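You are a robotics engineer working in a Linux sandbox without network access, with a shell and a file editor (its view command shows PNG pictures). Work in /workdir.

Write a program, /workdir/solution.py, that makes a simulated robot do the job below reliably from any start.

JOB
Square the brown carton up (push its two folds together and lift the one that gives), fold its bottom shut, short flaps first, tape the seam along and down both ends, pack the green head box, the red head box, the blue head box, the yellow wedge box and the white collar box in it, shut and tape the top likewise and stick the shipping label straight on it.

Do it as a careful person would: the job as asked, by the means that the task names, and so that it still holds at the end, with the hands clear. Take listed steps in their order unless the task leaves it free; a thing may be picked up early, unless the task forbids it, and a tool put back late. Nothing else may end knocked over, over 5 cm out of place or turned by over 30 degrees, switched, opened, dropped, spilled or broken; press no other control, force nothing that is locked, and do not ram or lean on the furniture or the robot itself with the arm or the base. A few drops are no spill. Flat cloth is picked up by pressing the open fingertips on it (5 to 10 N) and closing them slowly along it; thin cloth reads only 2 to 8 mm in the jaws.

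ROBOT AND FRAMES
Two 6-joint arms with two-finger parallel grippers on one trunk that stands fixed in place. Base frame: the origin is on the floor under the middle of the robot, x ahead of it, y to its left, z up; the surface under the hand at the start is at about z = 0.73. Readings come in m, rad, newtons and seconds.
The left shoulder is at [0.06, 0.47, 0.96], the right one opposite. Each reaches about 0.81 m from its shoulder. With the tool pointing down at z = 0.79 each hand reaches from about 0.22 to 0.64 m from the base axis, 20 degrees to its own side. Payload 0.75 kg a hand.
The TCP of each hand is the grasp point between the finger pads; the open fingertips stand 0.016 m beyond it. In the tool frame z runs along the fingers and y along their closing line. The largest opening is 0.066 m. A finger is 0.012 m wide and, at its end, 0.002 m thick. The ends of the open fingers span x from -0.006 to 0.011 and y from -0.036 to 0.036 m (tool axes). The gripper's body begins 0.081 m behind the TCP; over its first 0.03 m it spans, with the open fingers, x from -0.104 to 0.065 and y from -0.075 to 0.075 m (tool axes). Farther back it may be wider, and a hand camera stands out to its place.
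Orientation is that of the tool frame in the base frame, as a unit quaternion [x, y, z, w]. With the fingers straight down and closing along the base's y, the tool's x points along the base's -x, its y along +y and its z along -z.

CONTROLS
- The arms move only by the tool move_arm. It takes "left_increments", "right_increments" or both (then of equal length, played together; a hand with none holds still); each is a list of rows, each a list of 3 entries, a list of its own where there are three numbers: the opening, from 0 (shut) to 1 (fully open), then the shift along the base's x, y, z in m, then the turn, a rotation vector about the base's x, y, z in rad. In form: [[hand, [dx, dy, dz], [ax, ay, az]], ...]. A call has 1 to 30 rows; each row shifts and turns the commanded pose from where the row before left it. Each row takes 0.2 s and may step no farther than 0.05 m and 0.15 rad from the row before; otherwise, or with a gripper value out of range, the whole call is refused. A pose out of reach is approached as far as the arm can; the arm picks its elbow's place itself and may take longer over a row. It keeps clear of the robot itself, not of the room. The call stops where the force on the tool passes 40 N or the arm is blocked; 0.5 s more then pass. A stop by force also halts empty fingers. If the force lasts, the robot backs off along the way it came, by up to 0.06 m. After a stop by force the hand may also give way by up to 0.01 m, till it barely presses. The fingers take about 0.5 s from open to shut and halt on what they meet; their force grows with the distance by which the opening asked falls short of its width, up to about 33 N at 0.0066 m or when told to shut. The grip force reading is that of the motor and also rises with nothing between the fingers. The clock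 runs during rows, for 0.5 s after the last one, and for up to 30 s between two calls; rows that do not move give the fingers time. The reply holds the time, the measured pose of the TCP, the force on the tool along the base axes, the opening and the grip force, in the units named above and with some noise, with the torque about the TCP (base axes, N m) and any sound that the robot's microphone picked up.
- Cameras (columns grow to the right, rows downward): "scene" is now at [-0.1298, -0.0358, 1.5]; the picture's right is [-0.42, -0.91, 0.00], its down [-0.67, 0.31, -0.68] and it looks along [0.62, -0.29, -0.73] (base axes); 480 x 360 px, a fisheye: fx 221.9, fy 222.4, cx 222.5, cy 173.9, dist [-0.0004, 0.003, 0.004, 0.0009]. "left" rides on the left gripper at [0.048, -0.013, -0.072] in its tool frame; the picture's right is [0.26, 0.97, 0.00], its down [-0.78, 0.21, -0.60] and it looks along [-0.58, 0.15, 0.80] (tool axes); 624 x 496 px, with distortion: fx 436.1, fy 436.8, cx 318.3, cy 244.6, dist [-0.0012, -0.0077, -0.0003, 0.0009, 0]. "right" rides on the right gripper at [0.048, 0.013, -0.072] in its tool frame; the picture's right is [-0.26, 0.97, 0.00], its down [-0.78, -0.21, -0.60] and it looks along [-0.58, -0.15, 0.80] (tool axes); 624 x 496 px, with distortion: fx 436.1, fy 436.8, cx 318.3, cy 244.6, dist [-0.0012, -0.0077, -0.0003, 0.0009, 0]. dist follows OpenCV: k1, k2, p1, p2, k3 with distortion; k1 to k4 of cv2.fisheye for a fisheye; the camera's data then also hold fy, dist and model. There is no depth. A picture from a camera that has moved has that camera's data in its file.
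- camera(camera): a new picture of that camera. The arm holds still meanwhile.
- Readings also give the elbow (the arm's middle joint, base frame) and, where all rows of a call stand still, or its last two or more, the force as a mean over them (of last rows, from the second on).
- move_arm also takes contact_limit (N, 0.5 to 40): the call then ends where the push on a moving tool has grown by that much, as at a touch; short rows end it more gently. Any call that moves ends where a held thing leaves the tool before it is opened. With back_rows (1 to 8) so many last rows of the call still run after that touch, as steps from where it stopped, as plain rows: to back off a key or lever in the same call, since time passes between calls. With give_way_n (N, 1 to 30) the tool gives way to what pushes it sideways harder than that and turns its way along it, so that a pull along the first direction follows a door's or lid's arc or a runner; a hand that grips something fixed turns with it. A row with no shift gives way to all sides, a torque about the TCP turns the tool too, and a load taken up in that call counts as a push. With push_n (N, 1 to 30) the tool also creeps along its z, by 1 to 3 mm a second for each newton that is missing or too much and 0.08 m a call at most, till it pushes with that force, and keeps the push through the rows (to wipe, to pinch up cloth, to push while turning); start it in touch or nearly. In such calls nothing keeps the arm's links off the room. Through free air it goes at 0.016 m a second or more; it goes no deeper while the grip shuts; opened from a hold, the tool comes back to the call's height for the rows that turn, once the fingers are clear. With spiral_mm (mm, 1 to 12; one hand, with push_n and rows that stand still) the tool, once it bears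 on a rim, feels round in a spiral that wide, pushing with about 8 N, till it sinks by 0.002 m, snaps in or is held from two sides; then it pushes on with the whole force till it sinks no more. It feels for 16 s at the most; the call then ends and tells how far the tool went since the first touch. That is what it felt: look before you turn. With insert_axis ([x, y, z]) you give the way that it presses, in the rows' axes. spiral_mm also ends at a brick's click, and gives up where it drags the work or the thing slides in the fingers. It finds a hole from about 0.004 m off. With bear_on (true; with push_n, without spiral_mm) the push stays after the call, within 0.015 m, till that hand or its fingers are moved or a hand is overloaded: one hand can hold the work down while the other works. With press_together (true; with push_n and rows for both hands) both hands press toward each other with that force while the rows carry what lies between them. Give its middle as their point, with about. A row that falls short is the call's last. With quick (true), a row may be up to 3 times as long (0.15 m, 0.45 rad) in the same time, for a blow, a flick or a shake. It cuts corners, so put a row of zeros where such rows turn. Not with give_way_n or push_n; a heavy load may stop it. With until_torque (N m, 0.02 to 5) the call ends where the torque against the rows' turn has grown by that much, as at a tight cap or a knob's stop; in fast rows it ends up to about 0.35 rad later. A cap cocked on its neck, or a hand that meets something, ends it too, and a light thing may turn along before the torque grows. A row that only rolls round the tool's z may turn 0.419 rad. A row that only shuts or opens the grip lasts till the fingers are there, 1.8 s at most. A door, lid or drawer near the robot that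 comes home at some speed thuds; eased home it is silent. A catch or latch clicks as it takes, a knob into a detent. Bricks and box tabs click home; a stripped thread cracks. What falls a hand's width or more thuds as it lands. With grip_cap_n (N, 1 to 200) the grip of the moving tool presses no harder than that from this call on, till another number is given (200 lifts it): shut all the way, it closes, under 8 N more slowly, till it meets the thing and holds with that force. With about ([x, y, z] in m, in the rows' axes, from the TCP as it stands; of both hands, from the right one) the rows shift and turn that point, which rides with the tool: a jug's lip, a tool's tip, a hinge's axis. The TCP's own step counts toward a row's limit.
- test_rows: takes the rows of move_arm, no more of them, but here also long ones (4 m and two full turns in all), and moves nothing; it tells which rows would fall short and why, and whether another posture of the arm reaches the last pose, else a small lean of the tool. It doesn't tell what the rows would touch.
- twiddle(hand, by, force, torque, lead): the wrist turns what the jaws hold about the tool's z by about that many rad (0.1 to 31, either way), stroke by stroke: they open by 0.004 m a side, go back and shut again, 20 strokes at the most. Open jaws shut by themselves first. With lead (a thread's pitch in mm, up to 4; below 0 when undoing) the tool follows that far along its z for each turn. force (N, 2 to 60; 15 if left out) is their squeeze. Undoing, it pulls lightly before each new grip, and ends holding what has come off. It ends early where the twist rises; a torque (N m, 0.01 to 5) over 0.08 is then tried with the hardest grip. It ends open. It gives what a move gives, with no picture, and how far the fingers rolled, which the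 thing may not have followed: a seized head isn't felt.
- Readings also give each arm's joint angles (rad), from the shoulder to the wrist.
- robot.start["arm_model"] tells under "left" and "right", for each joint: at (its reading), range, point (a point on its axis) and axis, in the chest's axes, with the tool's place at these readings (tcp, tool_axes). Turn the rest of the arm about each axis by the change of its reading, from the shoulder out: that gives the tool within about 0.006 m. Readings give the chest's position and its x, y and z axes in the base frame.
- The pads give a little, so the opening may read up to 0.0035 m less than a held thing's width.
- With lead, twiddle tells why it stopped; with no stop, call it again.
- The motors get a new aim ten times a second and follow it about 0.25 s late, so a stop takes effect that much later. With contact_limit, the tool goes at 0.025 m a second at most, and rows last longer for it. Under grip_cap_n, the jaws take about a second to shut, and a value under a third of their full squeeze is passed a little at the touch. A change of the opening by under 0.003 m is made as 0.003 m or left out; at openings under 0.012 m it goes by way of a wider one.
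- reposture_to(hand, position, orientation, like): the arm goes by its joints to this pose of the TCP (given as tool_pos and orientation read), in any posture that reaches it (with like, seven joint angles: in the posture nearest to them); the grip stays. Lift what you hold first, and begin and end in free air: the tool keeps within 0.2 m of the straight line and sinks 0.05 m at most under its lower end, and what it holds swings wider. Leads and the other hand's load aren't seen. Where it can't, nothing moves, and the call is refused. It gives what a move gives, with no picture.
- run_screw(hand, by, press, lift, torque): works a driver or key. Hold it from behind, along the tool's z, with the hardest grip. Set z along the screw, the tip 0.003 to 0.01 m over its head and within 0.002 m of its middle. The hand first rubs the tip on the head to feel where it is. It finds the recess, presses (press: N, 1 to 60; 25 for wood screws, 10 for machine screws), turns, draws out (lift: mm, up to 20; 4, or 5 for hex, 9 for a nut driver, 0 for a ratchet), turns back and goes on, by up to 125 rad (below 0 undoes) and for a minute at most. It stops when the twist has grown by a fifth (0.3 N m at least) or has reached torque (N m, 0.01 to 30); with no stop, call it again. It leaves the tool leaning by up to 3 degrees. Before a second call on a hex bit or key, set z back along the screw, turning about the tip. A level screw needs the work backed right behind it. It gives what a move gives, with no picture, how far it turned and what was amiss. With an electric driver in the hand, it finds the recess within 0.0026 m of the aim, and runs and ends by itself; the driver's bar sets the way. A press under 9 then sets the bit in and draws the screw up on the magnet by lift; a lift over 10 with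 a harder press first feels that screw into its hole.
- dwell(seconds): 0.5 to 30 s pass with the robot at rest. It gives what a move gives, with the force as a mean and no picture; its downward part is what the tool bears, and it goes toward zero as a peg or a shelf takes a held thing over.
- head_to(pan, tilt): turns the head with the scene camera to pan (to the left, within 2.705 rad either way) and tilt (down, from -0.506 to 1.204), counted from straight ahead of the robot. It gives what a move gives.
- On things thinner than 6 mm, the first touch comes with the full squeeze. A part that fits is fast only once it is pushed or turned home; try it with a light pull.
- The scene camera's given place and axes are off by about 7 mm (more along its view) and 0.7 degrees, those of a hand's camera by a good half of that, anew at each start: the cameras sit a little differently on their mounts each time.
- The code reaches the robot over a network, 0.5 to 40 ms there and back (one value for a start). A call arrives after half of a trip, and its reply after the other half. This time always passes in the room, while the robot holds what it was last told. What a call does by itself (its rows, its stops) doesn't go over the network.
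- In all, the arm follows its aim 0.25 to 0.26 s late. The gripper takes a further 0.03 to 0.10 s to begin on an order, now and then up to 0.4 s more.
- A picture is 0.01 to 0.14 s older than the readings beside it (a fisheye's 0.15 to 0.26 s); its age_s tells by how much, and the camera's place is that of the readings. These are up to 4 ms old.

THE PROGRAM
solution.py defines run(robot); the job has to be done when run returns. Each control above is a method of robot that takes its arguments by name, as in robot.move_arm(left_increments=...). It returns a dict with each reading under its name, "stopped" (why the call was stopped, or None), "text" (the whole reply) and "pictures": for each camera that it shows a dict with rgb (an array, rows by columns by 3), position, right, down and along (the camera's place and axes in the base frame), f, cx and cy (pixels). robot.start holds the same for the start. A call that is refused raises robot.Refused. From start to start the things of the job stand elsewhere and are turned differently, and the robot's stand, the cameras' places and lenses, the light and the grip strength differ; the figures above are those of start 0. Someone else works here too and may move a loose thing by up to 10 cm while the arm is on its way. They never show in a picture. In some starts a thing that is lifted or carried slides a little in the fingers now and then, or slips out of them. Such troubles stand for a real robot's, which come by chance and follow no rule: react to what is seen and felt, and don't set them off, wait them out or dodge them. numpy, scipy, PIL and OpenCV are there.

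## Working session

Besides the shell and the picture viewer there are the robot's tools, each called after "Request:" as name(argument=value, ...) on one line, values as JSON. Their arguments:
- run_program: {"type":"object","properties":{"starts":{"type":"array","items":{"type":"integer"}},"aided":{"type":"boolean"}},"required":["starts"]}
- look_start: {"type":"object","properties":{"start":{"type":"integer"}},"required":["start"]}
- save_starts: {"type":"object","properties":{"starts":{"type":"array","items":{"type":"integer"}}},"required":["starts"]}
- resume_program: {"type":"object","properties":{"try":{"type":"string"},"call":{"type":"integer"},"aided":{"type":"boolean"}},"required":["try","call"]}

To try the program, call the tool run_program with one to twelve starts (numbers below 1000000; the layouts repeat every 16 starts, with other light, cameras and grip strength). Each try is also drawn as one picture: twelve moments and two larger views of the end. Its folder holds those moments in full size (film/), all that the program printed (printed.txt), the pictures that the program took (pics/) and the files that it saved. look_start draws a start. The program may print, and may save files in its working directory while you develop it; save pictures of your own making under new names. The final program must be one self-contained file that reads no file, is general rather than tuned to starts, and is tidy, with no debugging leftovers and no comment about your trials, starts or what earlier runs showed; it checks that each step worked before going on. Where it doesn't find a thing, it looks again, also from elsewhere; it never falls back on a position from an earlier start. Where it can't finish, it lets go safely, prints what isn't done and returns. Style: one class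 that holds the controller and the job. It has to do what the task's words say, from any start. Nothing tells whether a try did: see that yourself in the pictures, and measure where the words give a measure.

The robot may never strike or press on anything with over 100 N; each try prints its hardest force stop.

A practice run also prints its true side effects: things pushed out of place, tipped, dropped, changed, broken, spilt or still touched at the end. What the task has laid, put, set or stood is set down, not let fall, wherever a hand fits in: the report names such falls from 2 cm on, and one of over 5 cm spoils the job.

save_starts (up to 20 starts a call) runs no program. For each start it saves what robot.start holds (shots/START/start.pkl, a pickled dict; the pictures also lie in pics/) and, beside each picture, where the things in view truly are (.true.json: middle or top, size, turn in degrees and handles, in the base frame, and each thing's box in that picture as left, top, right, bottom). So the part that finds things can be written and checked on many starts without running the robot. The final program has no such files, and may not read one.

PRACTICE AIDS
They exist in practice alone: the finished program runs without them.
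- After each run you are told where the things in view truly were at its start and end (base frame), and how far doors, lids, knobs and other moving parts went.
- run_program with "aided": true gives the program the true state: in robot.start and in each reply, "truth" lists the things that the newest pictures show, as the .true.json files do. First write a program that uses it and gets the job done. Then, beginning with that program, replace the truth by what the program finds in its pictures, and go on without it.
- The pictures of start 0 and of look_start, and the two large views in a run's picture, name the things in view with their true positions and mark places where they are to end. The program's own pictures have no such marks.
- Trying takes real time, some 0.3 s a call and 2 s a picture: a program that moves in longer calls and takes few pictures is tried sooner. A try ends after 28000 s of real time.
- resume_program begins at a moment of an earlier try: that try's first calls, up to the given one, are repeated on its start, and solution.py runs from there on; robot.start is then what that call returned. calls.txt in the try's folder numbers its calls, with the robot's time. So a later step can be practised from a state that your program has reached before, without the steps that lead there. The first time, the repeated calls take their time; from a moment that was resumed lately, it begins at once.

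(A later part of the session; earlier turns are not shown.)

```bash
cd /workdir; cat src/30_vis.py src/50_see.py
```

```text
# Vision. A view is a picture with its camera's data; a layer is a colour's name with the parts that have it.

def project(view, camera, points):
    c, d = apply(inverse(camera), points), view['dist']
    if view['model'] == 'fisheye':
        r = np.hypot(c[:, 0], c[:, 1]) + 1e-12
        t = np.arctan2(r, c[:, 2])
        xy = c[:, :2] * (t * (1 + d[0] * t ** 2 + d[1] * t ** 4 + d[2] * t ** 6 + d[3] * t ** 8) / r)[:, None]
    else:
        u, v = (c[:, :2] / np.maximum(c[:, 2:], 1e-3)).T
        r2 = np.minimum(u * u + v * v, 2.)
        k = 1 + d[0] * r2 + d[1] * r2 ** 2 + d[4] * r2 ** 3
        bend = np.clip([2 * d[2] * u * v + d[3] * (r2 + 2 * u * u), d[2] * (r2 + 2 * v * v) + 2 * d[3] * u * v], -.1, .1)
        xy = np.column_stack([u * k, v * k]) + bend.T
    return xy * view['focal'] + view['middle']


def sample(image, pixels):
    return map_coordinates(image, [pixels[..., 1], pixels[..., 0]], order=1)


def disc(radius):
    return cv2.getStructuringElement(cv2.MORPH_ELLIPSE, (2 * radius + 1,) * 2)


def chroma(view):
    """Logarithms of red over blue, of green over both, and of the brightness."""
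    r, g, b = np.log(cv2.GaussianBlur(view['rgb'], (0, 0), .8) + 4).transpose(2, 0, 1)
    return np.array([r - b, g - (r + b) / 2, np.maximum(np.maximum(r, g), b)])


def table_grid(step, height):
    x, y = np.mgrid[.15:.72:step, -.8:.45:step]
    return np.dstack([x, y, np.full(x.shape, height)])


def mat_colour(views):
    """The chroma of the mat, which is the bluest large patch on the table."""
    found = []
    for view in views:
        pixels = project(view, view['pose'], table_grid(.005, TABLE)[10:-20, 25:-25].reshape(-1, 3))
        found.append(np.column_stack([sample(channel, pixels) for channel in chroma(view)]))
    found = np.vstack(found)
    found = found[found[:, 2] > np.percentile(found[found[:, 2] > 0, 2], 75) - .8]
    mat = np.percentile(found, 15, axis=0)
    for _ in range(5):
        mat = np.median(found[np.abs(found[:, 0] - mat[0]) < .08], axis=0)
    return mat


def colour_maps(view, mat):
    """For each colour, how surely each pixel has it."""
    warm, green, bright = chroma(view) - mat[:, None, None].astype(np.float32)
    yellowish = green - np.maximum(.16, .28 * warm - .15)
    reddish = -green - .1 * warm - .03
    neutral = ((warm - .15) / .15, (.55 - warm) / .15, (.15 - np.abs(green)) / .1)
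    tests = {'brown': ((warm - .58) / .3, -reddish / .1, -yellowish / .1),
             'tape': ((warm - 1.1) / .2, -reddish / .1, -yellowish / .1),
             'yellow': ((warm - .8) / .4, yellowish / .1),
             'red': ((warm - .65) / .4, reddish / .15),
             'green': ((green - .25) / .25, (.65 - warm) / .2),
             'blue': ((-.2 - warm) / .2,),
             'plain': ((warm - .1) / .15, *neutral[1:]),
             'white': (*neutral, (bright + .45) / .3),
             'paper': (*neutral, (bright - .2) / .3),
             'grey': ((warm - .1) / .15, *neutral[1:], (np.abs(bright + .1) - .3) / .2),
             'dark': ((warm + .1) / .1, (1. - warm) / .2, (.2 - np.abs(green)) / .1, (-.65 - bright) / .2)}
    maps = {name: np.clip(.5 + np.minimum.reduce(terms), 0, 1) for name, terms in tests.items()}
    for name in (*BOXES, 'paper'):  # closes the gaps that the lettering leaves
        maps[name] = cv2.morphologyEx(maps[name], cv2.MORPH_CLOSE, disc(4))
    return maps


def contours(view, camera, parts, step):
    """Each part's outline as a polygon whose points lie at a share of the way between two numbered corners."""
    found, first = [], 0
    for part in parts:
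        local = apply(inverse(camera), part)
        if local[:, 2].min() > .02:
            ring = cv2.convexHull((local[:, :2] / local[:, 2:]).astype(np.float32), returnPoints=False).ravel()
            after = np.roll(ring, -1)
            counts = np.maximum(1, np.linalg.norm(part[ring] - part[after], axis=1) / step).astype(int)
            a, b, n = np.repeat(ring, counts), np.repeat(after, counts), np.repeat(counts, counts)
            share = (np.arange(len(n)) - np.repeat(np.cumsum(counts) - counts, counts)) / n
            polygon = project(view, camera, part[a] + share[:, None] * (part[b] - part[a]))
            found.append((polygon, a + first, b + first, share + .5 / n))
        first += len(part)
    return found


def paint(view, outlines):
    mask = np.zeros(view['rgb'].shape[:2], np.uint8)
    for polygon, *_ in outlines:
        cv2.fillConvexPoly(mask, np.round(np.clip(polygon, -9000, 9000) * 16).astype(np.int32), 1, shift=4)
    return mask


def cover(view, layers):
    """How many pixels of the layers have their colour, how many can be seen, and how many of it lie just outside."""
    inside = seen = outside = 0.
    for colour, parts in layers:
        mask = paint(view, contours(view, view['pose'], parts, .06))
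        x, y, w, h = cv2.boundingRect(mask)
        window = np.s_[max(y - 8, 0):y + h + 8, max(x - 8, 0):x + w + 8]
        mask, clear = mask[window], 1 - view['blind'][window]
        found = view['colours'][colour][window] * clear
        inside += (found * mask).sum()
        seen += (clear * mask).sum()
        outside += (found * (cv2.dilate(mask, disc(6)) - mask)).sum()
    return inside, seen, outside


def match(view, layers):
    """The layers' agreement with the view, from 0 to 1."""
    inside, seen, outside = cover(view, layers)
    return inside / (seen + outside + 30)


def search(views, model, start, spans, rounds=4):
    """Scans one parameter after the other for the layers that cover most of their colour and least else."""
    def score(x):
        return sum(2.3 * inside - seen for inside, seen, _ in (cover(view, model(x)) for view in views))

    x = np.array(start, float)
    for scale in .55 ** np.arange(rounds):
        for step in np.diag(spans)[np.nonzero(spans)]:
            x = max((x + step * scale * k / 3 for k in (0, 1, -1, 2, -2, 3, -3)), key=score)
    return x


def find_edges(view, camera, layers, reach):
    """Where the layers' outlines are seen: two corners, the share between them, the pixel and the normal."""
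    found, first = [(np.zeros(0, int), np.zeros(0, int), np.zeros(0), np.zeros((0, 2)), np.zeros((0, 2)))], 0
    along = np.arange(-reach - 4., reach + 5.)
    for colour, parts in layers:
        outlines = contours(view, camera, parts, .006)
        first, base = first + sum(map(len, parts)), first
        if not outlines:
            continue
        mask = paint(view, outlines).astype(np.float32)
        pixel, a, b, share = (np.concatenate(column) for column in zip(*outlines))
        run = np.vstack([np.roll(polygon, -1, 0) - polygon for polygon, *_ in outlines])
        pixel, normal = pixel + run / 2, run[:, ::-1] * [1, -1] / (np.linalg.norm(run, axis=1)[:, None] + 1e-9)
        keep = np.nonzero((sample(mask, pixel - 3 * normal) > .9) & (sample(mask, pixel + 3 * normal) < .1))[0]
        line = pixel[keep, None] + normal[keep, None] * along[:, None]
        level, clear = sample(view['colours'][colour], line), sample(1 - view['blind'], line) > .9
        windows = [np.lib.stride_tricks.sliding_window_view(v, 9, axis=1) for v in (level, clear)]
        drop = windows[0] @ np.array([1, 1, 1, 1, 0, -1, -1, -1, -1]) / 4 * windows[1].all(2)
        best = (drop * (1 - .3 * np.abs(along[4:-4]) / reach)).argmax(1)
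        sure = drop[np.arange(len(keep)), best] > .45
        keep, best = keep[sure], best[sure]
        line = pixel[keep, None] + normal[keep, None] * (along[best + 4, None] + np.arange(-3, 4))[..., None]
        rgb = np.dstack([sample(view['rgb'][..., c], line) for c in range(3)])
        contrast = rgb[:, :1] - rgb[:, -1:]
        filled = np.clip(((rgb - rgb[:, -1:]) * contrast).sum(2) / ((contrast ** 2).sum(2) + 1), 0, 1).sum(1)
        found.append((a[keep] + base, b[keep] + base, share[keep],
                      line[:, 3] + normal[keep] * (filled - 3.5)[:, None], normal[keep]))
    return [np.concatenate(column) for column in zip(*found)]


def fit(views, model, start, spread, reaches=(12, 7, 4, 3), cameras=None):
    """Fits the outlines of model(x) to the edges in the views; cameras(x) gives their poses if these are sought too.

    Returns the parameters, their uncertainty and the number of edge points that agree in each view.
    """
    def poses(x):
        return cameras(x) if cameras else [view['pose'] for view in views]

    def misses(x):
        corners = np.vstack([part for _, parts in model(x) for part in parts])
        return [((project(view, camera, corners[a] + share[:, None] * (corners[b] - corners[a])) - pixel) * normal).sum(1)
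                for view, camera, (a, b, share, pixel, normal) in zip(views, poses(x), edges)]

    x, spread = np.array(start, float), np.array(spread, float)
    for reach in reaches:
        edges = [find_edges(view, camera, model(x), reach) for view, camera in zip(views, poses(x))]
        miss = np.concatenate(misses(x))
        slope = np.column_stack([(np.concatenate(misses(x + step * 1e-3)) - miss) * 1e3 for step in np.diag(spread)])
        scale, step = max(reach / 3, 1.), np.zeros(len(x))
        for _ in range(6):
            weight = 1 / (1 + ((miss + slope @ step) / scale) ** 2) ** 2 / (2 * scale) ** 2
            certainty = slope.T @ (slope * weight[:, None]) + np.eye(len(x))
            step = -np.linalg.solve(certainty, slope.T @ (weight * miss) + (x - start) / spread)
        x += step * spread
    return x, np.sqrt(np.diag(np.linalg.inv(certainty))) * spread, [int((np.abs(m) < 1.5).sum()) for m in misses(x)]


def blobs(view, colour, height, inner, outer, count):
    """Places on the table where a disc is most of that colour and a ring round it least."""
    grid = table_grid(.004, height)
    pixels = project(view, view['pose'], grid.reshape(-1, 3))
    top = sample(view['colours'][colour] * (1 - view['blind']), pixels).reshape(grid.shape[:2])
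    radius = np.hypot(*np.mgrid[-outer - .016:outer + .018:.004, -outer - .016:outer + .018:.004])
    core, ring = radius < inner, np.abs(radius - outer - .008) < .008
    score = cv2.filter2D(top, -1, core / core.sum() - ring / ring.sum())
    for _ in range(count):
        best = np.unravel_index(score.argmax(), score.shape)
        if score[best] < .2:
            return
        yield grid[best][:2]
        score[np.linalg.norm(grid - grid[best], axis=2) < outer] = 0


def camera_pose(view, offsets, mount):
    frame = view['read']
    if 'joints' in view:
        frame = forward(view['camera'], view['joints'] + offsets) @ frame
    return nudged(frame, mount)


def require(condition, failure):
    if not condition:
        raise RuntimeError(failure)


PLINTH = slab((.27, 1.3, .1), (.04, 0, .78))
FURNITURE = [region((-1, -.6, 0), (.168, .6, .83)), region((-1, -.2, 0), (-.03, .2, 1.7)),
             bounds(pose((.63, -.42, TABLE), ry(17)), [slab((.2, .58, .28), (.1, 0, .14))])]  # the last holds the leaflet
GUN_HEAD = slab((.07, .07, .058), (.213, -.015, GUN_HEIGHT))
# By what a thing is first told: a colour, its height, the radii of a disc within it and of one round it, the
# disc's middle in the thing's axes, and the headings to try.
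SIGNS = {'carton': ('brown', .008, .11, .22, (-.075, 0), range(45, 136, 9)),
         'gun': ('red', .055, .03, .042, ROLL[:2], range(-180, 180, 10)),
         'label': ('paper', FEEDER[2], .03, .07, (0, 0), range(-80, 81, 10)),
         **{name: (name, .016, .02, .06, (0, 0), range(0, 180, 12)) for name in BOXES}}
TITLES = {'carton': 'carton', 'gun': 'tape gun', 'label': 'label', **{name: name + ' box' for name in BOXES}}

# Where the work is done.
HEAD = {'pan': -.4, 'tilt': 1.}
PARKED = {'left': pose((.3, .55, 1.05), aim(0)), 'right': pose((.22, -.7, 1.05), aim(-50))}
SURVEY = {'right': ((.37, -.2), [(-30, 15, 60), (60, 45, -150), (90, 45, 120), (-60, 45, -150), (-180, 30, 90)]),
          'left': ((.38, .03), [(-180, 15, -60), (-120, 45, -120), (30, 45, 150), (-30, 30, -90), (-90, 45, 150)])}
LOOKOUTS = [('left', (.45, .25)), ('left', (.45, 0)), ('right', (.5, -.25)), ('right', (.5, -.55))]
WORK_AREA = [region((.1, -.46, 0), (.43, .115, 1)), region((.1, -.46, 0), (.475, .04, 1))]
SQUARING, FOLDING, TAPING = np.array([[.335, -.145, 92], [.33, -.075, 98], [.342, -.19, 103]])
OPEN_CARTON = bounds(flat(FOLDING), [slab((LENGTH, .28, .16), UP * .08)])
PACKING_TILT = 20
GRIP_HEIGHTS = {'green': .022, 'red': .022, 'blue': .031, 'yellow': .022, 'white': .022}
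DRAG_POINTS = {'left': (.09, .06, .006), 'right': (-.13, 0, .006)}

    # Seeing.

    def look(self, camera):
        picture = self.robot.camera(camera=camera)['pictures'][camera]
        zoom = 2 if camera == 'scene' else 1
        view = {'camera': camera, 'model': picture['model'], 'dist': picture['dist'],
                'rgb': cv2.resize(picture['rgb'].astype(np.float32), None, fx=zoom, fy=zoom),
                'focal': np.array([picture['f'], picture['fy']]) * zoom,
                'middle': (np.array([picture['cx'], picture['cy']]) + .5) * zoom - .5,
                'read': pose(picture['position'], np.column_stack([picture[k] for k in ('right', 'down', 'along')]))}
        if camera != 'scene':
            q = self.joints(camera)
            view['read'] = inverse(forward(camera, q)) @ view['read']
            view['joints'] = q + self.error(camera, q) - self.offsets[camera]
        view['pose'] = camera_pose(view, self.offsets.get(camera), self.mounts[camera])
        if camera in self.mats:
            self.classify(view)
        return view

    def classify(self, view):
        """Adds the colours to a view, and the pixels in which the robot itself may be in the way."""
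        camera = view['camera']
        view['colours'] = colour_maps(view, self.mats[camera])
        blind = np.zeros(view['rgb'].shape[:2], np.uint8)
        for hand in HANDS:
            points, radii = arm_balls(hand, self.joints(hand) + self.offsets[hand], self.balls(hand))
            depths = (points - view['pose'][:3, 3]) @ view['pose'][:3, 2]
            for pixel, depth, radius in zip(project(view, view['pose'], points), depths, radii):
                if hand != camera and depth > .05 and np.abs(pixel).max() < 3000:
                    cv2.circle(blind, pixel.astype(int).tolist(), int(view['focal'][0] * (radius + .015) / depth), 1, -1)
        dark, plain = (np.uint8(view['colours'][name] > .5) for name in ('dark', 'plain'))
        if camera == 'scene':
            blind |= cv2.dilate(paint(view, contours(view, view['pose'], [PLINTH], .1)), disc(6))
            blind &= cv2.dilate(cv2.morphologyEx(dark | plain, cv2.MORPH_OPEN, disc(2)), disc(3))
        else:
            blind = cv2.dilate(cv2.morphologyEx(dark, cv2.MORPH_OPEN, disc(6)), disc(2))
        view['blind'] = blind.astype(np.float32)

    def carton_pose(self, place, corner):
        """The carton's middle; its x runs along the long walls to the left."""
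        if self.lying:
            return lying_pose(place, corner)
        return flat(place, TABLE + HEIGHT / 2 + (FLAP if self.lower[0] < 45 else .002))

    def rim(self):
        return shifted(self.carton_pose(self.places['carton'], self.corner), UP * HEIGHT / 2)

    def layers(self, name, place):
        """How a thing looks that lies at a place."""
        if name == 'carton':
            parts = carton_parts(self.corner, self.upper, self.lower)
            return [('brown', placed(self.carton_pose(place, self.corner), parts))]
        if name == 'gun':
            return gun_layers(flat(place, TABLE + GUN_HEIGHT))
        return feeder_layers(place) if name == 'label' else box_layers(name, place)

    def outline(self, name, place):
        frame = flat(place)
        parts = [part for _, parts in self.layers(name, place) for part in placed(inverse(frame), parts)]
        return bounds(frame, parts + [GUN_HEAD] * (name == 'gun'))

    def obstacles(self, *ignored):
        return FURNITURE + [self.outline(name, place) for name, place in self.places.items() if name not in ignored]

    def spot(self, view, name):
        """Seeks a thing all over the table in one view; returns its place or None."""
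        colour, height, inner, outer, middle, headings = SIGNS[name]

        def model(place):
            return self.layers(name, place)

        found = []
        for blob in blobs(view, colour, TABLE + height, inner, outer, 5):
            trials = [np.r_[blob - rz(h)[:2, :2] @ middle, h] for h in headings]
            place = search([view], model, max(trials, key=lambda p: match(view, model(p))), (inner / 2, inner / 2, 15), 3)
            place = fit([view], model, place, (.01, .01, 10))[0]
            found.append((match(view, model(place)), place))
        score, place = max(found, key=lambda item: item[0], default=(0, None))
        return place if score > .5 else None

    def refind(self, view, name):
        """Corrects a thing's place by one view; tells whether the thing was seen."""
        def model(place):
            return self.layers(name, place)

        place = search([view], model, self.places[name], (.012, .012, 9), 3)
        place = fit([view], model, place, (.01, .01, 10))[0]
        if match(view, model(place)) < .55:
            place = self.spot(view, name)
        if place is not None:
            self.places[name] = place
        return place is not None

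    def seek(self, name):
        """Looks for a thing with the head, then with each hand, till it is found."""
        for hand, point in [(None, None), ('scene', None), *LOOKOUTS]:
            if hand == 'scene':
                self.park()
            elif hand:
                self.grip[hand] = 1.
                self.go(hand, eye_at(hand, [*point, TABLE], .4, aim(0)))
            view = self.look(hand or 'scene')
            if name in self.places:
                if self.refind(view, name):
                    return
            elif (place := self.spot(view, name)) is not None:
                self.places[name] = place
                return
        raise RuntimeError(f'the {TITLES[name]} is not to be seen')

    def see_carton(self, doubt=.015, corner=2., flaps=(0, 0, 0, 0), cameras=('scene',)):
        """Measures the carton's place, corner and upper flaps, given how far each may be from what is expected."""
        def model(x):
            return [('brown', placed(self.carton_pose(x[:3], x[3]), carton_parts(x[3], x[4:], self.lower)))]

        views = [self.look(camera) for camera in cameras]
        spread = np.r_[doubt, doubt, doubt * 400, corner, flaps]
        x = search(views, model, np.r_[self.places['carton'], self.corner, self.upper], spread, 3)
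        x = fit(views, model, x, spread + 1e-3)[0]
        self.places['carton'], self.corner, self.upper = x[:3], x[3], x[4:]
        return match(views[0], model(x))

    def calibrate(self, views):
        """Fits the joints' offsets, the cameras' mounts and the things' places to the views, all at once."""
        names = [name for name in ('carton', *BOXES) if name in self.places]
        cameras = [*HANDS, 'scene']
        mount = [.004] * 3 + [.007] * 3
        spread = np.r_[np.tile(np.radians([1, 1, 1, 3, 2, 3]), 2), mount, mount, [.007] * 3 + [.012] * 3,
                       np.tile([.0008] * 3 + [.003] * 3, len(views)), np.tile([.03, .03, 15], len(names))]
        start = np.r_[np.zeros(30 + 6 * len(views)), np.concatenate([self.places[name] for name in names])]

        def places(x):
            return dict(zip(names, x[-3 * len(names):].reshape(-1, 3)))

        def model(x):
            return [layer for name, place in places(x).items() for layer in self.layers(name, place)]

        def poses(x):
            rows = x[:30 + 6 * len(views)].reshape(-1, 6)
            return [nudged(camera_pose(view, rows[cameras.index(view['camera'])], rows[2 + cameras.index(view['camera'])]),
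                           own * (view['camera'] != 'scene')) for view, own in zip(views, rows[5:])]

        x, _, counts = fit(views, model, start, spread, (70, 50, 30, 18, 10, 6, 4, 3), poses)
        self.offsets = dict(zip(HANDS, x[:12].reshape(2, 6)))
        self.mounts = dict(zip(cameras, x[12:30].reshape(3, 6)))
        self.places.update(places(x))
        for view, camera in zip(views, poses(x)):
            view['pose'] = camera
        for hand in HANDS:
            self.goal[hand] = self.tool(hand)
        return counts
```

```bash
cd /workdir; cat src/60_boxes.py; cat tmp/fr.py; cat dev/job.py; cat dev/harness.py
```

```text
    # Finding everything.

    def park(self, *hands):
        for hand in hands or HANDS:
            if np.linalg.norm(difference(self.goal[hand], PARKED[hand])) > .02:
                self.go(hand, PARKED[hand])

    def survey(self):
        """Finds the things, and learns from them how the arms and the cameras truly stand."""
        for hand in HANDS:
            self.reposture(hand, self.joints(hand))  # makes the commanded pose known
        self.park()
        self.reply = self.robot.head_to(**HEAD)
        taken = [(self.look('scene'), self.reply)]
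        for hand, (middle, directions) in SURVEY.items():
            for direction in directions:
                self.go(hand, eye_at(hand, [*middle, TABLE], .36, aim(*direction)))
                taken.append((self.look(hand), self.reply))
            self.park(hand)
        views, latest = [view for view, _ in taken], self.reply
        for camera in (*HANDS, 'scene'):
            self.mats[camera] = mat_colour([view for view in views if view['camera'] == camera])
        for view, self.reply in taken:
            self.classify(view)
        self.reply = latest
        for name in ('carton', *BOXES):
            place = next((place for view in views if (place := self.spot(view, name)) is not None), None)
            if place is not None:
                self.places[name] = place
        require('carton' in self.places, 'the carton is not to be seen')
        require(np.median(self.calibrate(views)) > 60, 'the cameras do not agree on where the things are')
        self.headroom = .04
        view = self.look('scene')
        for name in TITLES:
            if name in self.places and self.refind(view, name):
                continue
            self.places[name] = self.spot(view, name)
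            if self.places[name] is None:
                del self.places[name]
                self.seek(name)

    # The small boxes. A grip is the tool's pose in the axes of a box, from the middle of its underside.

    @staticmethod
    def approach(hand, place, grip, lean=0):
        """The poses from which a hand looks at a box, comes down on it and grips it."""
        grasp = flat(place) @ pose(UP * (.015 + .0003 * abs(lean)), rx(lean)) @ pose(-UP * .015) @ grip
        return [eye_at(hand, apply(flat(place), UP * .015), .2, grasp[:3, :3]), shifted(grasp, UP * .045), grasp]

    def grips(self, name, place, obstacles, shapes, least=0.):
        """The ways to take a box by its long sides, the best first; a shape is a tilt, a lean, a shift and a height."""
        found = []
        for hand, toward, (tilt, lean, shift, height) in product(HANDS, (0, 180), shapes):
            grip = turned(rz(toward)) @ pose((shift, 0, height), aim(0, tilt))
            ease = self.ease(hand, self.approach(hand, place, grip, lean), obstacles, BOXES[name][1] + .022)
            if ease > least:
                flaws = abs(tilt - PACKING_TILT) / 500 + abs(lean) / 70 + abs(shift) * 4 + .15 * (hand == 'right')
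                found.append((flaws - min(ease, .2), hand, grip, lean))
        return [way[1:] for way in sorted(found, key=lambda way: way[0])]

    def packing_grips(self, name, place, least=0.):
        shapes = [(PACKING_TILT, 0, 0, GRIP_HEIGHTS[name])]
        return self.grips(name, place, [*self.obstacles(name, 'carton'), OPEN_CARTON], shapes, least)

    def pick(self, name, choose):
        """Takes a box up from the table by the first of the ways that choose(place) gives; returns it or None."""
        length, width, height = BOXES[name]
        for _ in range(6):
            expected = self.places[name]
            way = next(iter(choose(expected)), None)
            if way is None:
                return None
            hand, grip, lean = way[:3]
            self.park(OTHER[hand])
            self.grip[hand] = 1.
            self.go(hand, self.approach(hand, expected, grip, lean)[0])
            if not self.refind(self.look(hand), name):
                self.seek(name)
                continue
            place = self.places[name]
            place[2] = expected[2] + wrap(place[2] - expected[2], 180)
            if np.linalg.norm(place[:2] - expected[:2]) > .015 or abs(place[2] - expected[2]) > 12:
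                continue
            _, above, grasp = self.approach(hand, place, grip, lean)
            self.grip[hand] = min((width + .024) / JAW, 1.)
            self.glide({hand: above})
            self.settle(hand, tries=2)
            if not self.move({hand: grasp}, speed=.08):
                self.settle(hand, tries=3)
                self.jaws(hand, 0)
                if abs(self.width(hand) - width) < .006:
                    self.weight[hand] = (apply(inverse(grip), UP * height / 2), BOX_WEIGHTS[name])
                    self.load[hand] = np.array([[*apply(inverse(grip), (x, 0, height / 2)), .025]
                                                for x in (.015 - length / 2, 0, length / 2 - .015)])
                    self.glide({hand: shifted(grasp, UP * .055)}, speed=.1)
                    return way
                self.jaws(hand, width + .024)
            self.glide({hand: above})
        raise RuntimeError(f'the {TITLES[name]} could not be picked up')

    def let_go(self, hand, opening):
        self.weight[hand], self.load[hand] = (TIP, 0.), np.zeros((0, 4))
        self.jaws(hand, opening)

    def in_the_way(self, name):
        length, width, _ = BOXES[name]
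        edge = [(x * length, y * width, 0) for x in (-.5, 0, .5) for y in (-.5, .5)]
        return distances(apply(flat(self.places[name]), edge), WORK_AREA).min() < 0

    def ways_aside(self, name, place):
        """Ways to take a box, each with the nearest free place from which it can be packed."""
        length, width, _ = BOXES[name]
        others = self.obstacles(name)
        spares = np.mgrid[.23:.6:.025, -.44:.46:.025, -180:180:30].reshape(3, -1).T
        along = np.column_stack([np.cos(np.radians(spares[:, 2])), np.sin(np.radians(spares[:, 2])), 0 * spares[:, 2]])
        spines = [spares * [1, 1, 0] + UP * (TABLE + .005) + along * (length - width) * k for k in (-.5, 0, .5)]
        spares = spares[np.all([(distances(points, others) > .055) & (distances(points, WORK_AREA) > .035)
                                for points in spines], axis=0)]
        spares = spares[np.argsort(np.hypot(*(spares - place)[:, :2].T) + np.abs(wrap(spares[:, 2] - place[2])) / 3000)]
        shapes = product((20, 0, 30, 40, 50, -15, -30), (0, -10, 10, -20, 20), (0, -.018), [.026])
        for hand, grip, lean in self.grips(name, place, self.obstacles(name, 'carton'), shapes)[:20]:
            for spare in spares[np.linalg.norm(spares[:, :2] - SHOULDER[hand][:2], axis=1) < .7]:
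                if (self.ease(hand, self.approach(hand, spare, grip), others, width + .022) > .1
                        and self.packing_grips(name, spare, .1)):
                    yield hand, grip, lean, spare
                    break

    def set_aside(self, name):
        """Moves a box to a better place; tells whether there was a way to."""
        way = self.pick(name, lambda place: self.ways_aside(name, place))
        if way is None:
            return False
        hand, grip, _, spare = way
        del self.places[name]
        down = flat(spare) @ grip
        self.go(hand, shifted(down, UP * .055), room=.012)
        self.glide({hand: shifted(down, UP * .012)}, speed=.1)
        self.settle(hand, within=.004, tries=1)
        self.glide({hand: shifted(down, -UP * .002)}, speed=.04)
        self.let_go(hand, BOXES[name][1] + .024)
        self.places[name] = spare
        self.glide({hand: shifted(down, UP * .06)})
        return True

    def clear_work_area(self):
        for _ in range(3):
            for name in sorted(BOXES, key=lambda name: -self.places[name][1]):
                if self.in_the_way(name) or not self.packing_grips(name, self.places[name], .02):
                    self.set_aside(name)
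            self.park()
            view = self.look('scene')
            for name in BOXES:
                self.refind(view, name)
            if not any(map(self.in_the_way, BOXES)):
                return
        raise RuntimeError('the work area could not be cleared')
import sys; sys.path.insert(0,'/workdir/dev')
from h import *
def rd(r,h): return pose(r[h+'_tool_pos'],Rotation.from_quat(r[h+'_orientation']).as_matrix())
def jq(r,h): return np.delete(r[h+'_joint angles'],2)
D=[]
for ri,run in enumerate(['056_start1','056_start4']):
    n0=int(run.split('start')[1]); st=pickle.load(open(f'shots/{n0}/start.pkl','rb')); sent={h:rd(st,h) for h in HANDS}; last=st
    for n,name,kw,r in load(run):
        if name=='reposture_to': sent[kw['hand']]=pose(kw['position'],Rotation.from_quat(kw['orientation']).as_matrix())
        if name=='move_arm':
            for h in HANDS:
                rows=kw.get(h+'_increments')
                if not rows: continue
                q=jq(last,h); Q=[solve(h,sent[h],q)]
                for g,d,a in rows: sent[h]=moved(sent[h],np.r_[d,a]); Q.append(solve(h,sent[h],Q[-1] if Q[-1] is not None else q))
                if any(x is None for x in Q): continue
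                Q=np.array(Q); qe=solve(h,rd(r,h),jq(r,h)); k=max(0,len(Q)-4)
                D.append((ri,h=='left',Q[-1]-Q[k],Q[-1]-Q[-2],Q[-1]-qe,qe,len(rows)))
        if 'left_tool_pos' in r: last=r
im=np.full((2*330,3*460,3),255,np.uint8); col=[(255,0,0),(0,160,0),(0,0,255),(0,160,200)]
for j in range(6):
    o=np.array([460*(j%3)+230,330*(j//3)+165]); cv2.line(im,(o[0]-220,o[1]),(o[0]+220,o[1]),(200,200,200)); cv2.line(im,(o[0],o[1]-160),(o[0],o[1]+160),(200,200,200))
    for y in (-.04,-.02,.02,.04): cv2.line(im,(o[0]-220,int(o[1]-y*3000)),(o[0]+220,int(o[1]-y*3000)),(235,235,235))
    for ri,l,dq,d1,e,q,nr in D:
        p=o+[np.clip(np.arcsinh(dq[j]*50)*55,-220,220),np.clip(-e[j]*3000,-160,160)]; cv2.circle(im,p.astype(int).tolist(),3,col[ri],-1 if l else 1)
    cv2.putText(im,f'q{j+1}',(o[0]-220,o[1]-140),0,.6,(0,0,0))
cv2.imwrite('tmp/a.png',im); pickle.dump(D,open('tmp/fr.pkl','wb'))
from base import *
from harness import *
import vis
X,Y=np.eye(3)[:2]
TIP=(.0035,0,.017)
def lowest(C,slabs):
    return min(apply(C@S,np.array([[a,b,c] for a in(-1,1) for b in(-1,1) for c in(-1,1)])*h)[:,2].min() for _,S,h in slabs)
def bounds(C,slabs):
    P=np.vstack([apply(S,np.array([[a,b,c] for a in(-1,1) for b in(-1,1) for c in(-1,1)])*h) for _,S,h in slabs]); T,h=span(P.min(0),P.max(0)); return C@T,h
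class Job(Base):
    def obstacles(s):
        return ROOM+[bounds(s.C,vis.carton(s.shear,s.flaps)),span((.5,-.12,.7),(.66,.03,.81)),span((.62,-.7,.7),(.9,-.2,1.0)),span((.2,.05,.7),(.7,.35,.766))]+([] if s.load['right'] is not None else [span((.24,-.63,.7),(.58,-.48,.79))])
    def see(s):
        s.look('scene'); s.C,s.shear,s.flaps=true_carton(s.robot); return s.C
    def rim(s):
        """frame on the upper rim of the standing carton: x along the seam toward the left, z up"""
        C=s.C; x=C[:3,0]*np.sign(C[1,0]); return pose(C[:3,3]+UP*.048,rz(np.degrees(np.arctan2(x[1],x[0]))))
    def ok(s,why):
        assert not why,why
    def tumble(s,to,slabs,start=0,turn=90,opening=1.,up=0):
        C=s.C; a=C[:3,0]*np.sign(C[1,0]); F=pose(C[:3,3]+UP*up,rz(np.degrees(np.arctan2(a[1],a[0]))-90)); held=inv(F)@C
        def hands(F,ang,p):
            return {h:F@pose(R=ry(start+ang))@tip(-SG[h]*Y*(.1135-p*(1 if h=='left' else 1.5)),aim(90*SG[h],90-25*np.cos(np.radians(start+ang)),0),(0,0,.017)) for h in HANDS}
        far=hands(F,0,-.04)
        s.ok(s.move(**{h:sh(s.goal[h],UP*.03+Y*SG[h]*-.1) for h in HANDS},grips={h:opening for h in HANDS}))
        for h in HANDS: s.ok(s.swing(h,sh(far[h],UP*.1+Y*SG[h]*-.02),1))
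        s.ok(s.move(**far))
        s.ok(s.move(**hands(F,0,-.008),speed=.1)); s.settle(*HANDS); s.rep('beside')
        s.ok(s.move(**hands(F,0,.008),speed=.04,keep=True,wait=1)); s.look('scene'); s.rep('squeezed')
        path=[]
        for u in np.linspace(0,1,10):
            G=blend(F,pose([to[0],to[1],F[2,3]],rz(to[2])),u); G[2,3]+=.73+(.012 if 0<u<1 else .002)-lowest(G@pose(R=ry(turn*u))@held,slabs); path.append(hands(G,turn*u,.008))
        s.ok(s.move(**{h:[p[h] for p in path[:5]] for h in HANDS},speed=.08,turn=.4,keep=True)); s.look('scene'); s.rep('half')
        s.ok(s.move(**{h:[p[h] for p in path[5:]] for h in HANDS},speed=.08,turn=.4,keep=True,wait=1)); s.look('scene'); s.rep('down')
        s.ok(s.move(**hands(G,turn,-.03),speed=.05,keep=True)); s.rep('off')
    def stand(s,to):
        C=s.C; slabs=vis.carton(s.shear); S=C@dict((n,T) for n,T,_ in slabs)['rb']; t=S[:3,0]*np.sign(S[2,0]); ax=C[:3,2]
        z=unit(ax-t); x=unit(-ax-t); G=pose(S[:3,3]-ax*(.038-.014)+t*.02,np.column_stack([x,np.cross(z,x),z]))
        s.ok(s.move(right=sh(s.goal['right'],UP*.05),grips={'right':.7}))
        s.ok(s.swing('right',sh(G,-z*.06+UP*.06),1)); s.ok(s.move(right=sh(G,-z*.05))); s.settle('right')
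        s.ok(s.move(right=G,speed=.08,keep=True)); s.rep('at flap')
        s.ok(s.move(grips={'right':0},wait=4,keep=True)); s.look('scene'); s.rep('shut')
        F=pose(C[:3,3],rz(np.degrees(np.arctan2(ax[1],ax[0])))); held=inv(F)@C; hand=inv(F)@G; path=[]
        for u in np.linspace(0,1,13)[1:]:
            P=blend(F,pose([to[0],to[1],F[2,3]],rz(to[2])),u)@pose(R=ry(90*u)); P[2,3]+=.73+(.008 if u<1 else .002)-lowest(P@held,slabs); path.append(P@hand)
        for k in (0,4,8):
            s.ok(s.move(right=path[k:k+4],speed=.1,turn=.4,keep=True,wait=k//8)); s.look('scene'); s.rep(k)
        s.ok(s.move(grips={'right':.5},wait=3,keep=True)); s.ok(s.move(right=sh(path[-1],-path[-1][:3,2]*.06),keep=True))
    def short(s,h,a,r=.03,out=0):
        g=-SG[h]; f=np.radians(a); p=np.array([g*(.112-r*np.sin(f)+.004*np.cos(f)+out),0,-.004+r*np.cos(f)+.003*np.sin(f)])
        return s.W@tip(p,aim(180 if g>0 else 0,np.interp(a,[0,90,130],[35,20,0]),-90 if g>0 else 90))
    def long(s,h,side,a,r=.06,x=0.):
        g=-SG[h]; f=np.radians(a); p=np.array([x,side*(.075-r*np.sin(f)+.006*np.cos(f)),r*np.cos(f)+.003*np.sin(f)])
        return s.W@tip(p,aim(180 if g>0 else 0,45,0))
    def hold(s,x,z,tilt=45): return s.W@tip([x,0,z],aim(180,tilt,0))
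ROL=np.array([.231,-.0326,0])
GUN=np.array([[u,0,0,.016] for u in (-.055,-.03,0,.03,.06)]+[[.1285+.03*np.cos(a),.026+.03*np.sin(a),z,.027] for a in np.arange(6)*1.047 for z in(-.008,.008)]+[[.2,-.02,z,.022] for z in(-.015,.015)]+[[.231,-.0326,z,.014] for z in (-.018,0,.018)])
def gun(p,t,psi):
    """gun pose with its roller at p, its nose leaned by psi from straight down toward the travel t"""
    f=np.radians(psi); u=-UP*np.cos(f)+t*np.sin(f); v=-UP*np.sin(f)-t*np.cos(f); Rg=np.column_stack([u,v,np.cross(u,v)])
    return pose(np.asarray(p)-Rg@ROL,Rg)
def gunkit(R,J,hands=('right',)):
    rep=reporter(R,J,hands); dry='Dry' in str(R.r)
    at=lambda x,z,psi,y=0:gun(apply(J.W,[x,y,z]),J.W[:3,0],psi)@inv(J.TG)
    def see(tag,left=False):
        J.see(); rep(tag); G=true_gun(R,J.tool('right')@J.TG)
        if G is not None and not dry: J.TG=inv(J.tool('right'))@G
        J.point['right']=apply(J.TG,ROL); G=inv(J.W)@J.tool('right')@J.TG
        print('    roller',(apply(G,ROL)*1000).round(),'axis',G[:3,2].round(2),'psi',np.degrees(np.arctan2(G[0,0],-G[2,0])).round(),J.now['right_torque'],[t['name'] for t in R.truth if 'tape' in t['name']][1:])
        if left: J.look('left')
    return rep,at,see
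def flip(J,to,rep,F=10):
    slabs=vis.carton(J.shear,J.flaps); A=J.rim()@pose([0,0,-.05]); held=inv(A@pose(R=rx(180)))@J.C
    def hands(A,ang,out): return {'left':A@pose(R=rx(ang))@tip([.1145+out,0,0],aim(180,90-33*np.cos(np.radians(ang)),0)),'right':A@tip([-.1145-out,0,0],aim(0,57,0))}
    sq=lambda A:{h:A[:3,0]*SG[h]*F for h in HANDS}
    J.grip={'left':1.,'right':0.}
    for h in HANDS: J.ok(J.go(h,hands(A,180,.035)[h]))
    J.ok(J.move(**hands(A,180,.008),speed=.1)); J.settle(*HANDS); rep('beside')
    J.ok(J.move(**hands(A,180,0),speed=.03,keep=True,wait=1,push=sq(A))); J.look('scene'); rep('squeezed')
    path=[]
    for u in np.linspace(0,1,19):
        G=blend(A,pose([to[0],to[1],A[2,3]],rz(to[2])),u); ang=180*(1-u); G[2,3]+=.73+(.015 if u<1 else -.001)-lowest(G@pose(R=rx(ang))@held,slabs); path.append((hands(G,ang,0),sq(G)))
    for a,b in ((0,6),(6,13),(13,19)):
        J.ok(J.move(**{h:[p[h] for p,_ in path[a:b]] for h in HANDS},push={h:[f[h] for _,f in path[a:b]] for h in HANDS},speed=.08,turn=.4,keep=True)); J.look('scene'); rep(b)
    J.ok(J.move(**hands(G,0,.03),speed=.05,keep=True)); J.see(); rep('off')
def outer(J,h,side,a,r=.047,x=.03):
    g=-SG[h]; f=np.radians(a); p=np.array([g*x,side*(.077+r*np.sin(f)-.006*np.cos(f)),r*np.cos(f)+.003*np.sin(f)])
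    return J.W@tip(p,aim(180 if g>0 else 0,22,0))
def splay(J,rep,top=100):
    S={'left':1,'right':-1}; J.W=J.rim(); J.grip={h:0 for h in HANDS}
    def F(h,a,r=.047): f=np.radians(a); return J.W[:3,:3]@[0,S[h]*np.cos(f),-np.sin(f)]*(.05+.23*f)/r
    for h in HANDS: J.ok(J.go(h,sh(outer(J,h,S[h],-25),UP*.06)))
    J.ok(J.move(**{h:outer(J,h,S[h],-20) for h in HANDS},speed=.1)); J.settle(*HANDS); J.see(); rep('in')
    for a in (15,35,55,75,top):
        J.ok(J.move(**{h:outer(J,h,S[h],a) for h in HANDS},speed=.05,keep=True,push={h:F(h,a) for h in HANDS})); J.settle(*HANDS,tol=.005,n=2); J.see(); rep(a)
    J.robot.dwell(seconds=12)
    J.ok(J.move(**{h:[outer(J,h,S[h],75),outer(J,h,S[h],45),sh(outer(J,h,S[h],20),UP*.05)] for h in HANDS},speed=.06,keep=True)); J.see(); rep('free')
def carry(J,to,roll,r0,z=-.068):
    J.point={h:np.array(TIP) for h in HANDS}; slabs=vis.carton(J.shear,J.flaps); A=J.rim()@pose([0,0,z]); held=inv(A)@J.C
    hands=lambda A,ang,out=0:{h:A@tip([-SG[h]*(.1145+out),0,0],aim(180 if h=='left' else 0,82,SG[h]*(ang+r0))) for h in HANDS}
    J.grip={h:0. for h in HANDS}; sq=lambda A,F=10:{h:A[:3,0]*SG[h]*F for h in HANDS}
    for h in HANDS: J.ok(J.go(h,hands(sh(A,UP*.02),0,.03)[h]))
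    J.ok(J.move(**hands(A,0,.008),speed=.1)); J.settle(*HANDS)
    J.ok(J.move(**hands(A,0),speed=.03,keep=True,wait=1,push=sq(A))); path=[]
    for u in np.linspace(0,1,19):
        G=blend(A,pose([to[0],to[1],A[2,3]],rz(to[2])),u); ang=roll*u; G[2,3]+=.73+(.025 if u<1 else -.004)-lowest(G@pose(R=rx(ang))@held,slabs); path.append((hands(G,ang),sq(G)))
    J.ok(J.move(**{h:[p[h] for p,_ in path] for h in HANDS},push={h:[f[h] for _,f in path] for h in HANDS},speed=.08,turn=.4,keep=True))
    J.ok(J.move(**hands(G,roll,.03),speed=.05,keep=True)); J.ok(J.move(**hands(sh(G,UP*.06),roll,.04)))
import pickle, os, time, glob, json, numpy as np
np.set_printoptions(precision=4,suppress=True,linewidth=160)
class Rec:
    """wraps the robot: logs every call with the job's state, for study and for resuming"""
    def __init__(s,robot,n0=0):
        s.r=robot; s.start=robot.start; s.Refused=robot.Refused; s.n=n0; s.job=None; s.truth=robot.start.get('truth'); s.f=open('log.pkl','wb'); s.t0=time.time()
    def __getattr__(s,name):
        fn=getattr(s.r,name)
        def call(**kw):
            r=fn(**kw); s.n+=1
            if 'truth' in r: s.truth=r['truth']
            pickle.dump((s.n,name,kw,r),s.f); s.f.flush()
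            if r.get('stopped'): print(f'   [{s.n}] stopped:',r['stopped'])
            for l in r['text'].split('\n'):
                if ('sound' in l or 'short' in l or 'heard' in l or 'note' in l) and name!='test_rows': print(f'   [{s.n}]',l.replace('out of reach, approached as far as the arm can','SHORT').replace('(1 is at the shoulder)','')[:160])
            return r
        return call
    def mark(s,job,name=''):
        d={k:v for k,v in job.__dict__.items() if k not in('robot',)}
        pickle.dump(d,open(f'state_{s.n}.pkl','wb')); print(f'== mark {name} call {s.n} t={job.now.get("time_s")} real={time.time()-s.t0:.0f}')
    def T(s): return {t['name']:t for t in s.truth or []}
    def carton(s):
        T=s.T(); o=[]
        if 'brown carton' in T:
            t=T['brown carton']; o.append('fw('+' '.join(f'{x*1000:.0f}' for x in t['centre'])+f") y{t['yaw']:.0f} t{t['tilt']}")
        elif 'brown carton inside' in T: t=T['brown carton inside']; o.append(f"in{t['top']} yaw{t['yaw']}")
        for n,t in sorted(T.items()):
            if n.startswith('brown carton') and 'now' in t and abs(t['now'])>=1.5 and 'right wall' not in n and 'back wall' not in n: o.append(''.join(w[0] for w in n.split()[2:4])+f":{t['now']:.0f}")
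        return ' '.join(o)
def restore(job,run,n):
    p=glob.glob(f'/workdir/runs/{run}*/state_{n}.pkl')[0]
    job.__dict__.update(pickle.load(open(p,'rb'))); job.robot.n=n
def load(run):
    p=sorted(glob.glob(f'/workdir/runs/{run}*/log.pkl'),key=len)[0]; f=open(p,'rb'); o=[]
    while True:
        try: o.append(pickle.load(f))
        except EOFError: return o
def cal0(J):
    J.off['right']=np.radians([.5,-.4,.3,-1.7,-.2,-3.8]); J.off['left']=np.radians([0,-.1,.2,-.1,-.2,-.2])
    J.mount['right']=np.r_[.0005,.0027,.005,np.radians([-.49,.1,-.1])]; J.mount['left']=np.r_[.0023,-.001,-.0063,np.radians([-.66,-.07,-.17])]
    for h in J.goal: J.goal[h]=J.tool(h)
def reporter(R,J,hands=('left','right')):
    def rep(tag=''):
        f=lambda v,k=1000:' '.join(f'{x*k:.0f}' for x in v)
        print(R.n,tag,*[f"{h[0].upper()}({f(J.tool(h)[:3,3])}) e({f(-J.miss(h)[:3])}) F({f(J.force(h),1)}) w{J.width(h)*1000:.0f}" for h in hands],'|',R.carton())
    return rep
def tip(p,R,off=(.0035,0,.017)): 
    import base; return base.pose(np.asarray(p,float)-R@np.array(off),R)
def others(R,skip=('carton','box','label','feeder','leaflet','sheet')):
    for t in R.truth or []:
        if 'tape' in t['name'] or not any(k in t['name'] for k in skip): print('    ',{k:v for k,v in t.items() if k not in('box','foot_top_z')})
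def gunpose(R,J):
    t=R.T().get('red tape gun')
    if not t: return 'gun unseen'
    import base; Ti=base.inv(J.tool('right')); H=base.apply(Ti,t['handles'][0]); C=base.apply(Ti,t['centre']); d=C-H
    return f"gun tilt {t['tilt']} H({H[0]*1000:.0f} {H[1]*1000:.0f} {H[2]*1000:.0f}) droop {np.degrees(np.arcsin(d[2]/.0934)):.0f} twist {np.degrees(np.arctan2(d[1],d[0]))+10.3:.0f}"
def true_carton(R):
    """carton frame (x to the left wall, y to the back, z to the top), shear and flap angles from whatever parts the truth lists"""
    import base,vis; T=R.T(); names={'f':'front','r':'right','b':'back','l':'left'}
    sh=None
    for n,k in (('left',0),('right',0),('back',1)):
        t=T.get(f'brown carton {n} wall')
        if t: sh=180-t['now'] if k else t['now']
    fl={}
    for w in 'frbl':
        for e,en in (('b','bottom'),('t','top')):
            t=T.get(f'brown carton {names[w]} {en} flap')
            if t: fl[w+e]=t['now']
    A,B=[],[]
    for n,S,h in vis.carton(sh or 90,fl):
        key='brown carton' if n=='f' else f'brown carton {names[n[0]]} '+('wall' if len(n)==1 else ('bottom flap' if n[1]=='b' else 'top flap'))
        if key in T: A.append(S[:3,3]); B.append(T[key]['centre'])
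    A=np.array(A); B=np.array(B); U,_,V=np.linalg.svd((B-B.mean(0)).T@(A-A.mean(0))); Rm=U@np.diag([1,1,np.linalg.det(U@V)])@V
    return base.pose(B.mean(0)-Rm@A.mean(0),Rm),sh,fl
def cstate(R):
    try: C,sh,fl=true_carton(R)
    except Exception as e: return 'carton?'
    f=lambda v,k:' '.join(f'{x*k:.0f}' for x in v)
    return f"C({f(C[:3,3],1000)}) x({f(C[:3,0],100)}) z({f(C[:3,2],100)}) sh{sh} "+' '.join(f'{k}{v:.0f}' for k,v in fl.items() if abs(v)>1.5)
Rec.carton=cstate
def gunerr(R,J):
    t=R.T().get('red tape gun')
    if not t: return '  gun unseen'
    import base; Ti=base.inv(J.tool('right')@J.TG); H=base.apply(Ti,t['handles'][0]); C=base.apply(Ti,t['centre']); d=C-H
    return f"  gun H({H[0]*1000:.0f} {H[1]*1000:.0f} {H[2]*1000:.0f}) droop {-np.degrees(np.arcsin(d[2]/.0934)):.0f} twist {np.degrees(np.arctan2(d[1],d[0]))-10.3:.0f}"
def true_gun(R,guess):
    """gun pose (origin at the handle point) from the truth, near the guess"""
    import base; from scipy.optimize import least_squares
    t=R.T().get('red tape gun')
    if not t: return None
    Hd,C=np.array(t['handles'][0]),np.array(t['centre']); d=np.array([.0919,.0167,0]); half=np.array(t['size'])/2
    def res(x):
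        M=base.expm(x[3:])@guess[:3,:3]; p=x[:3]; e=np.abs(M[2])@half; c=p+M@d
        return np.r_[(p-Hd)/.0005,(c-C)/.0005,(np.degrees(np.arccos(M[2,2]))-t['tilt'])/.5,(2*e-np.diff(t['foot_top_z']))/.002,x[3:]/.3]
    x=least_squares(res,np.r_[Hd,0,0,0]).x; return base.pose(x[:3],base.expm(x[3:])@guess[:3,:3])
```

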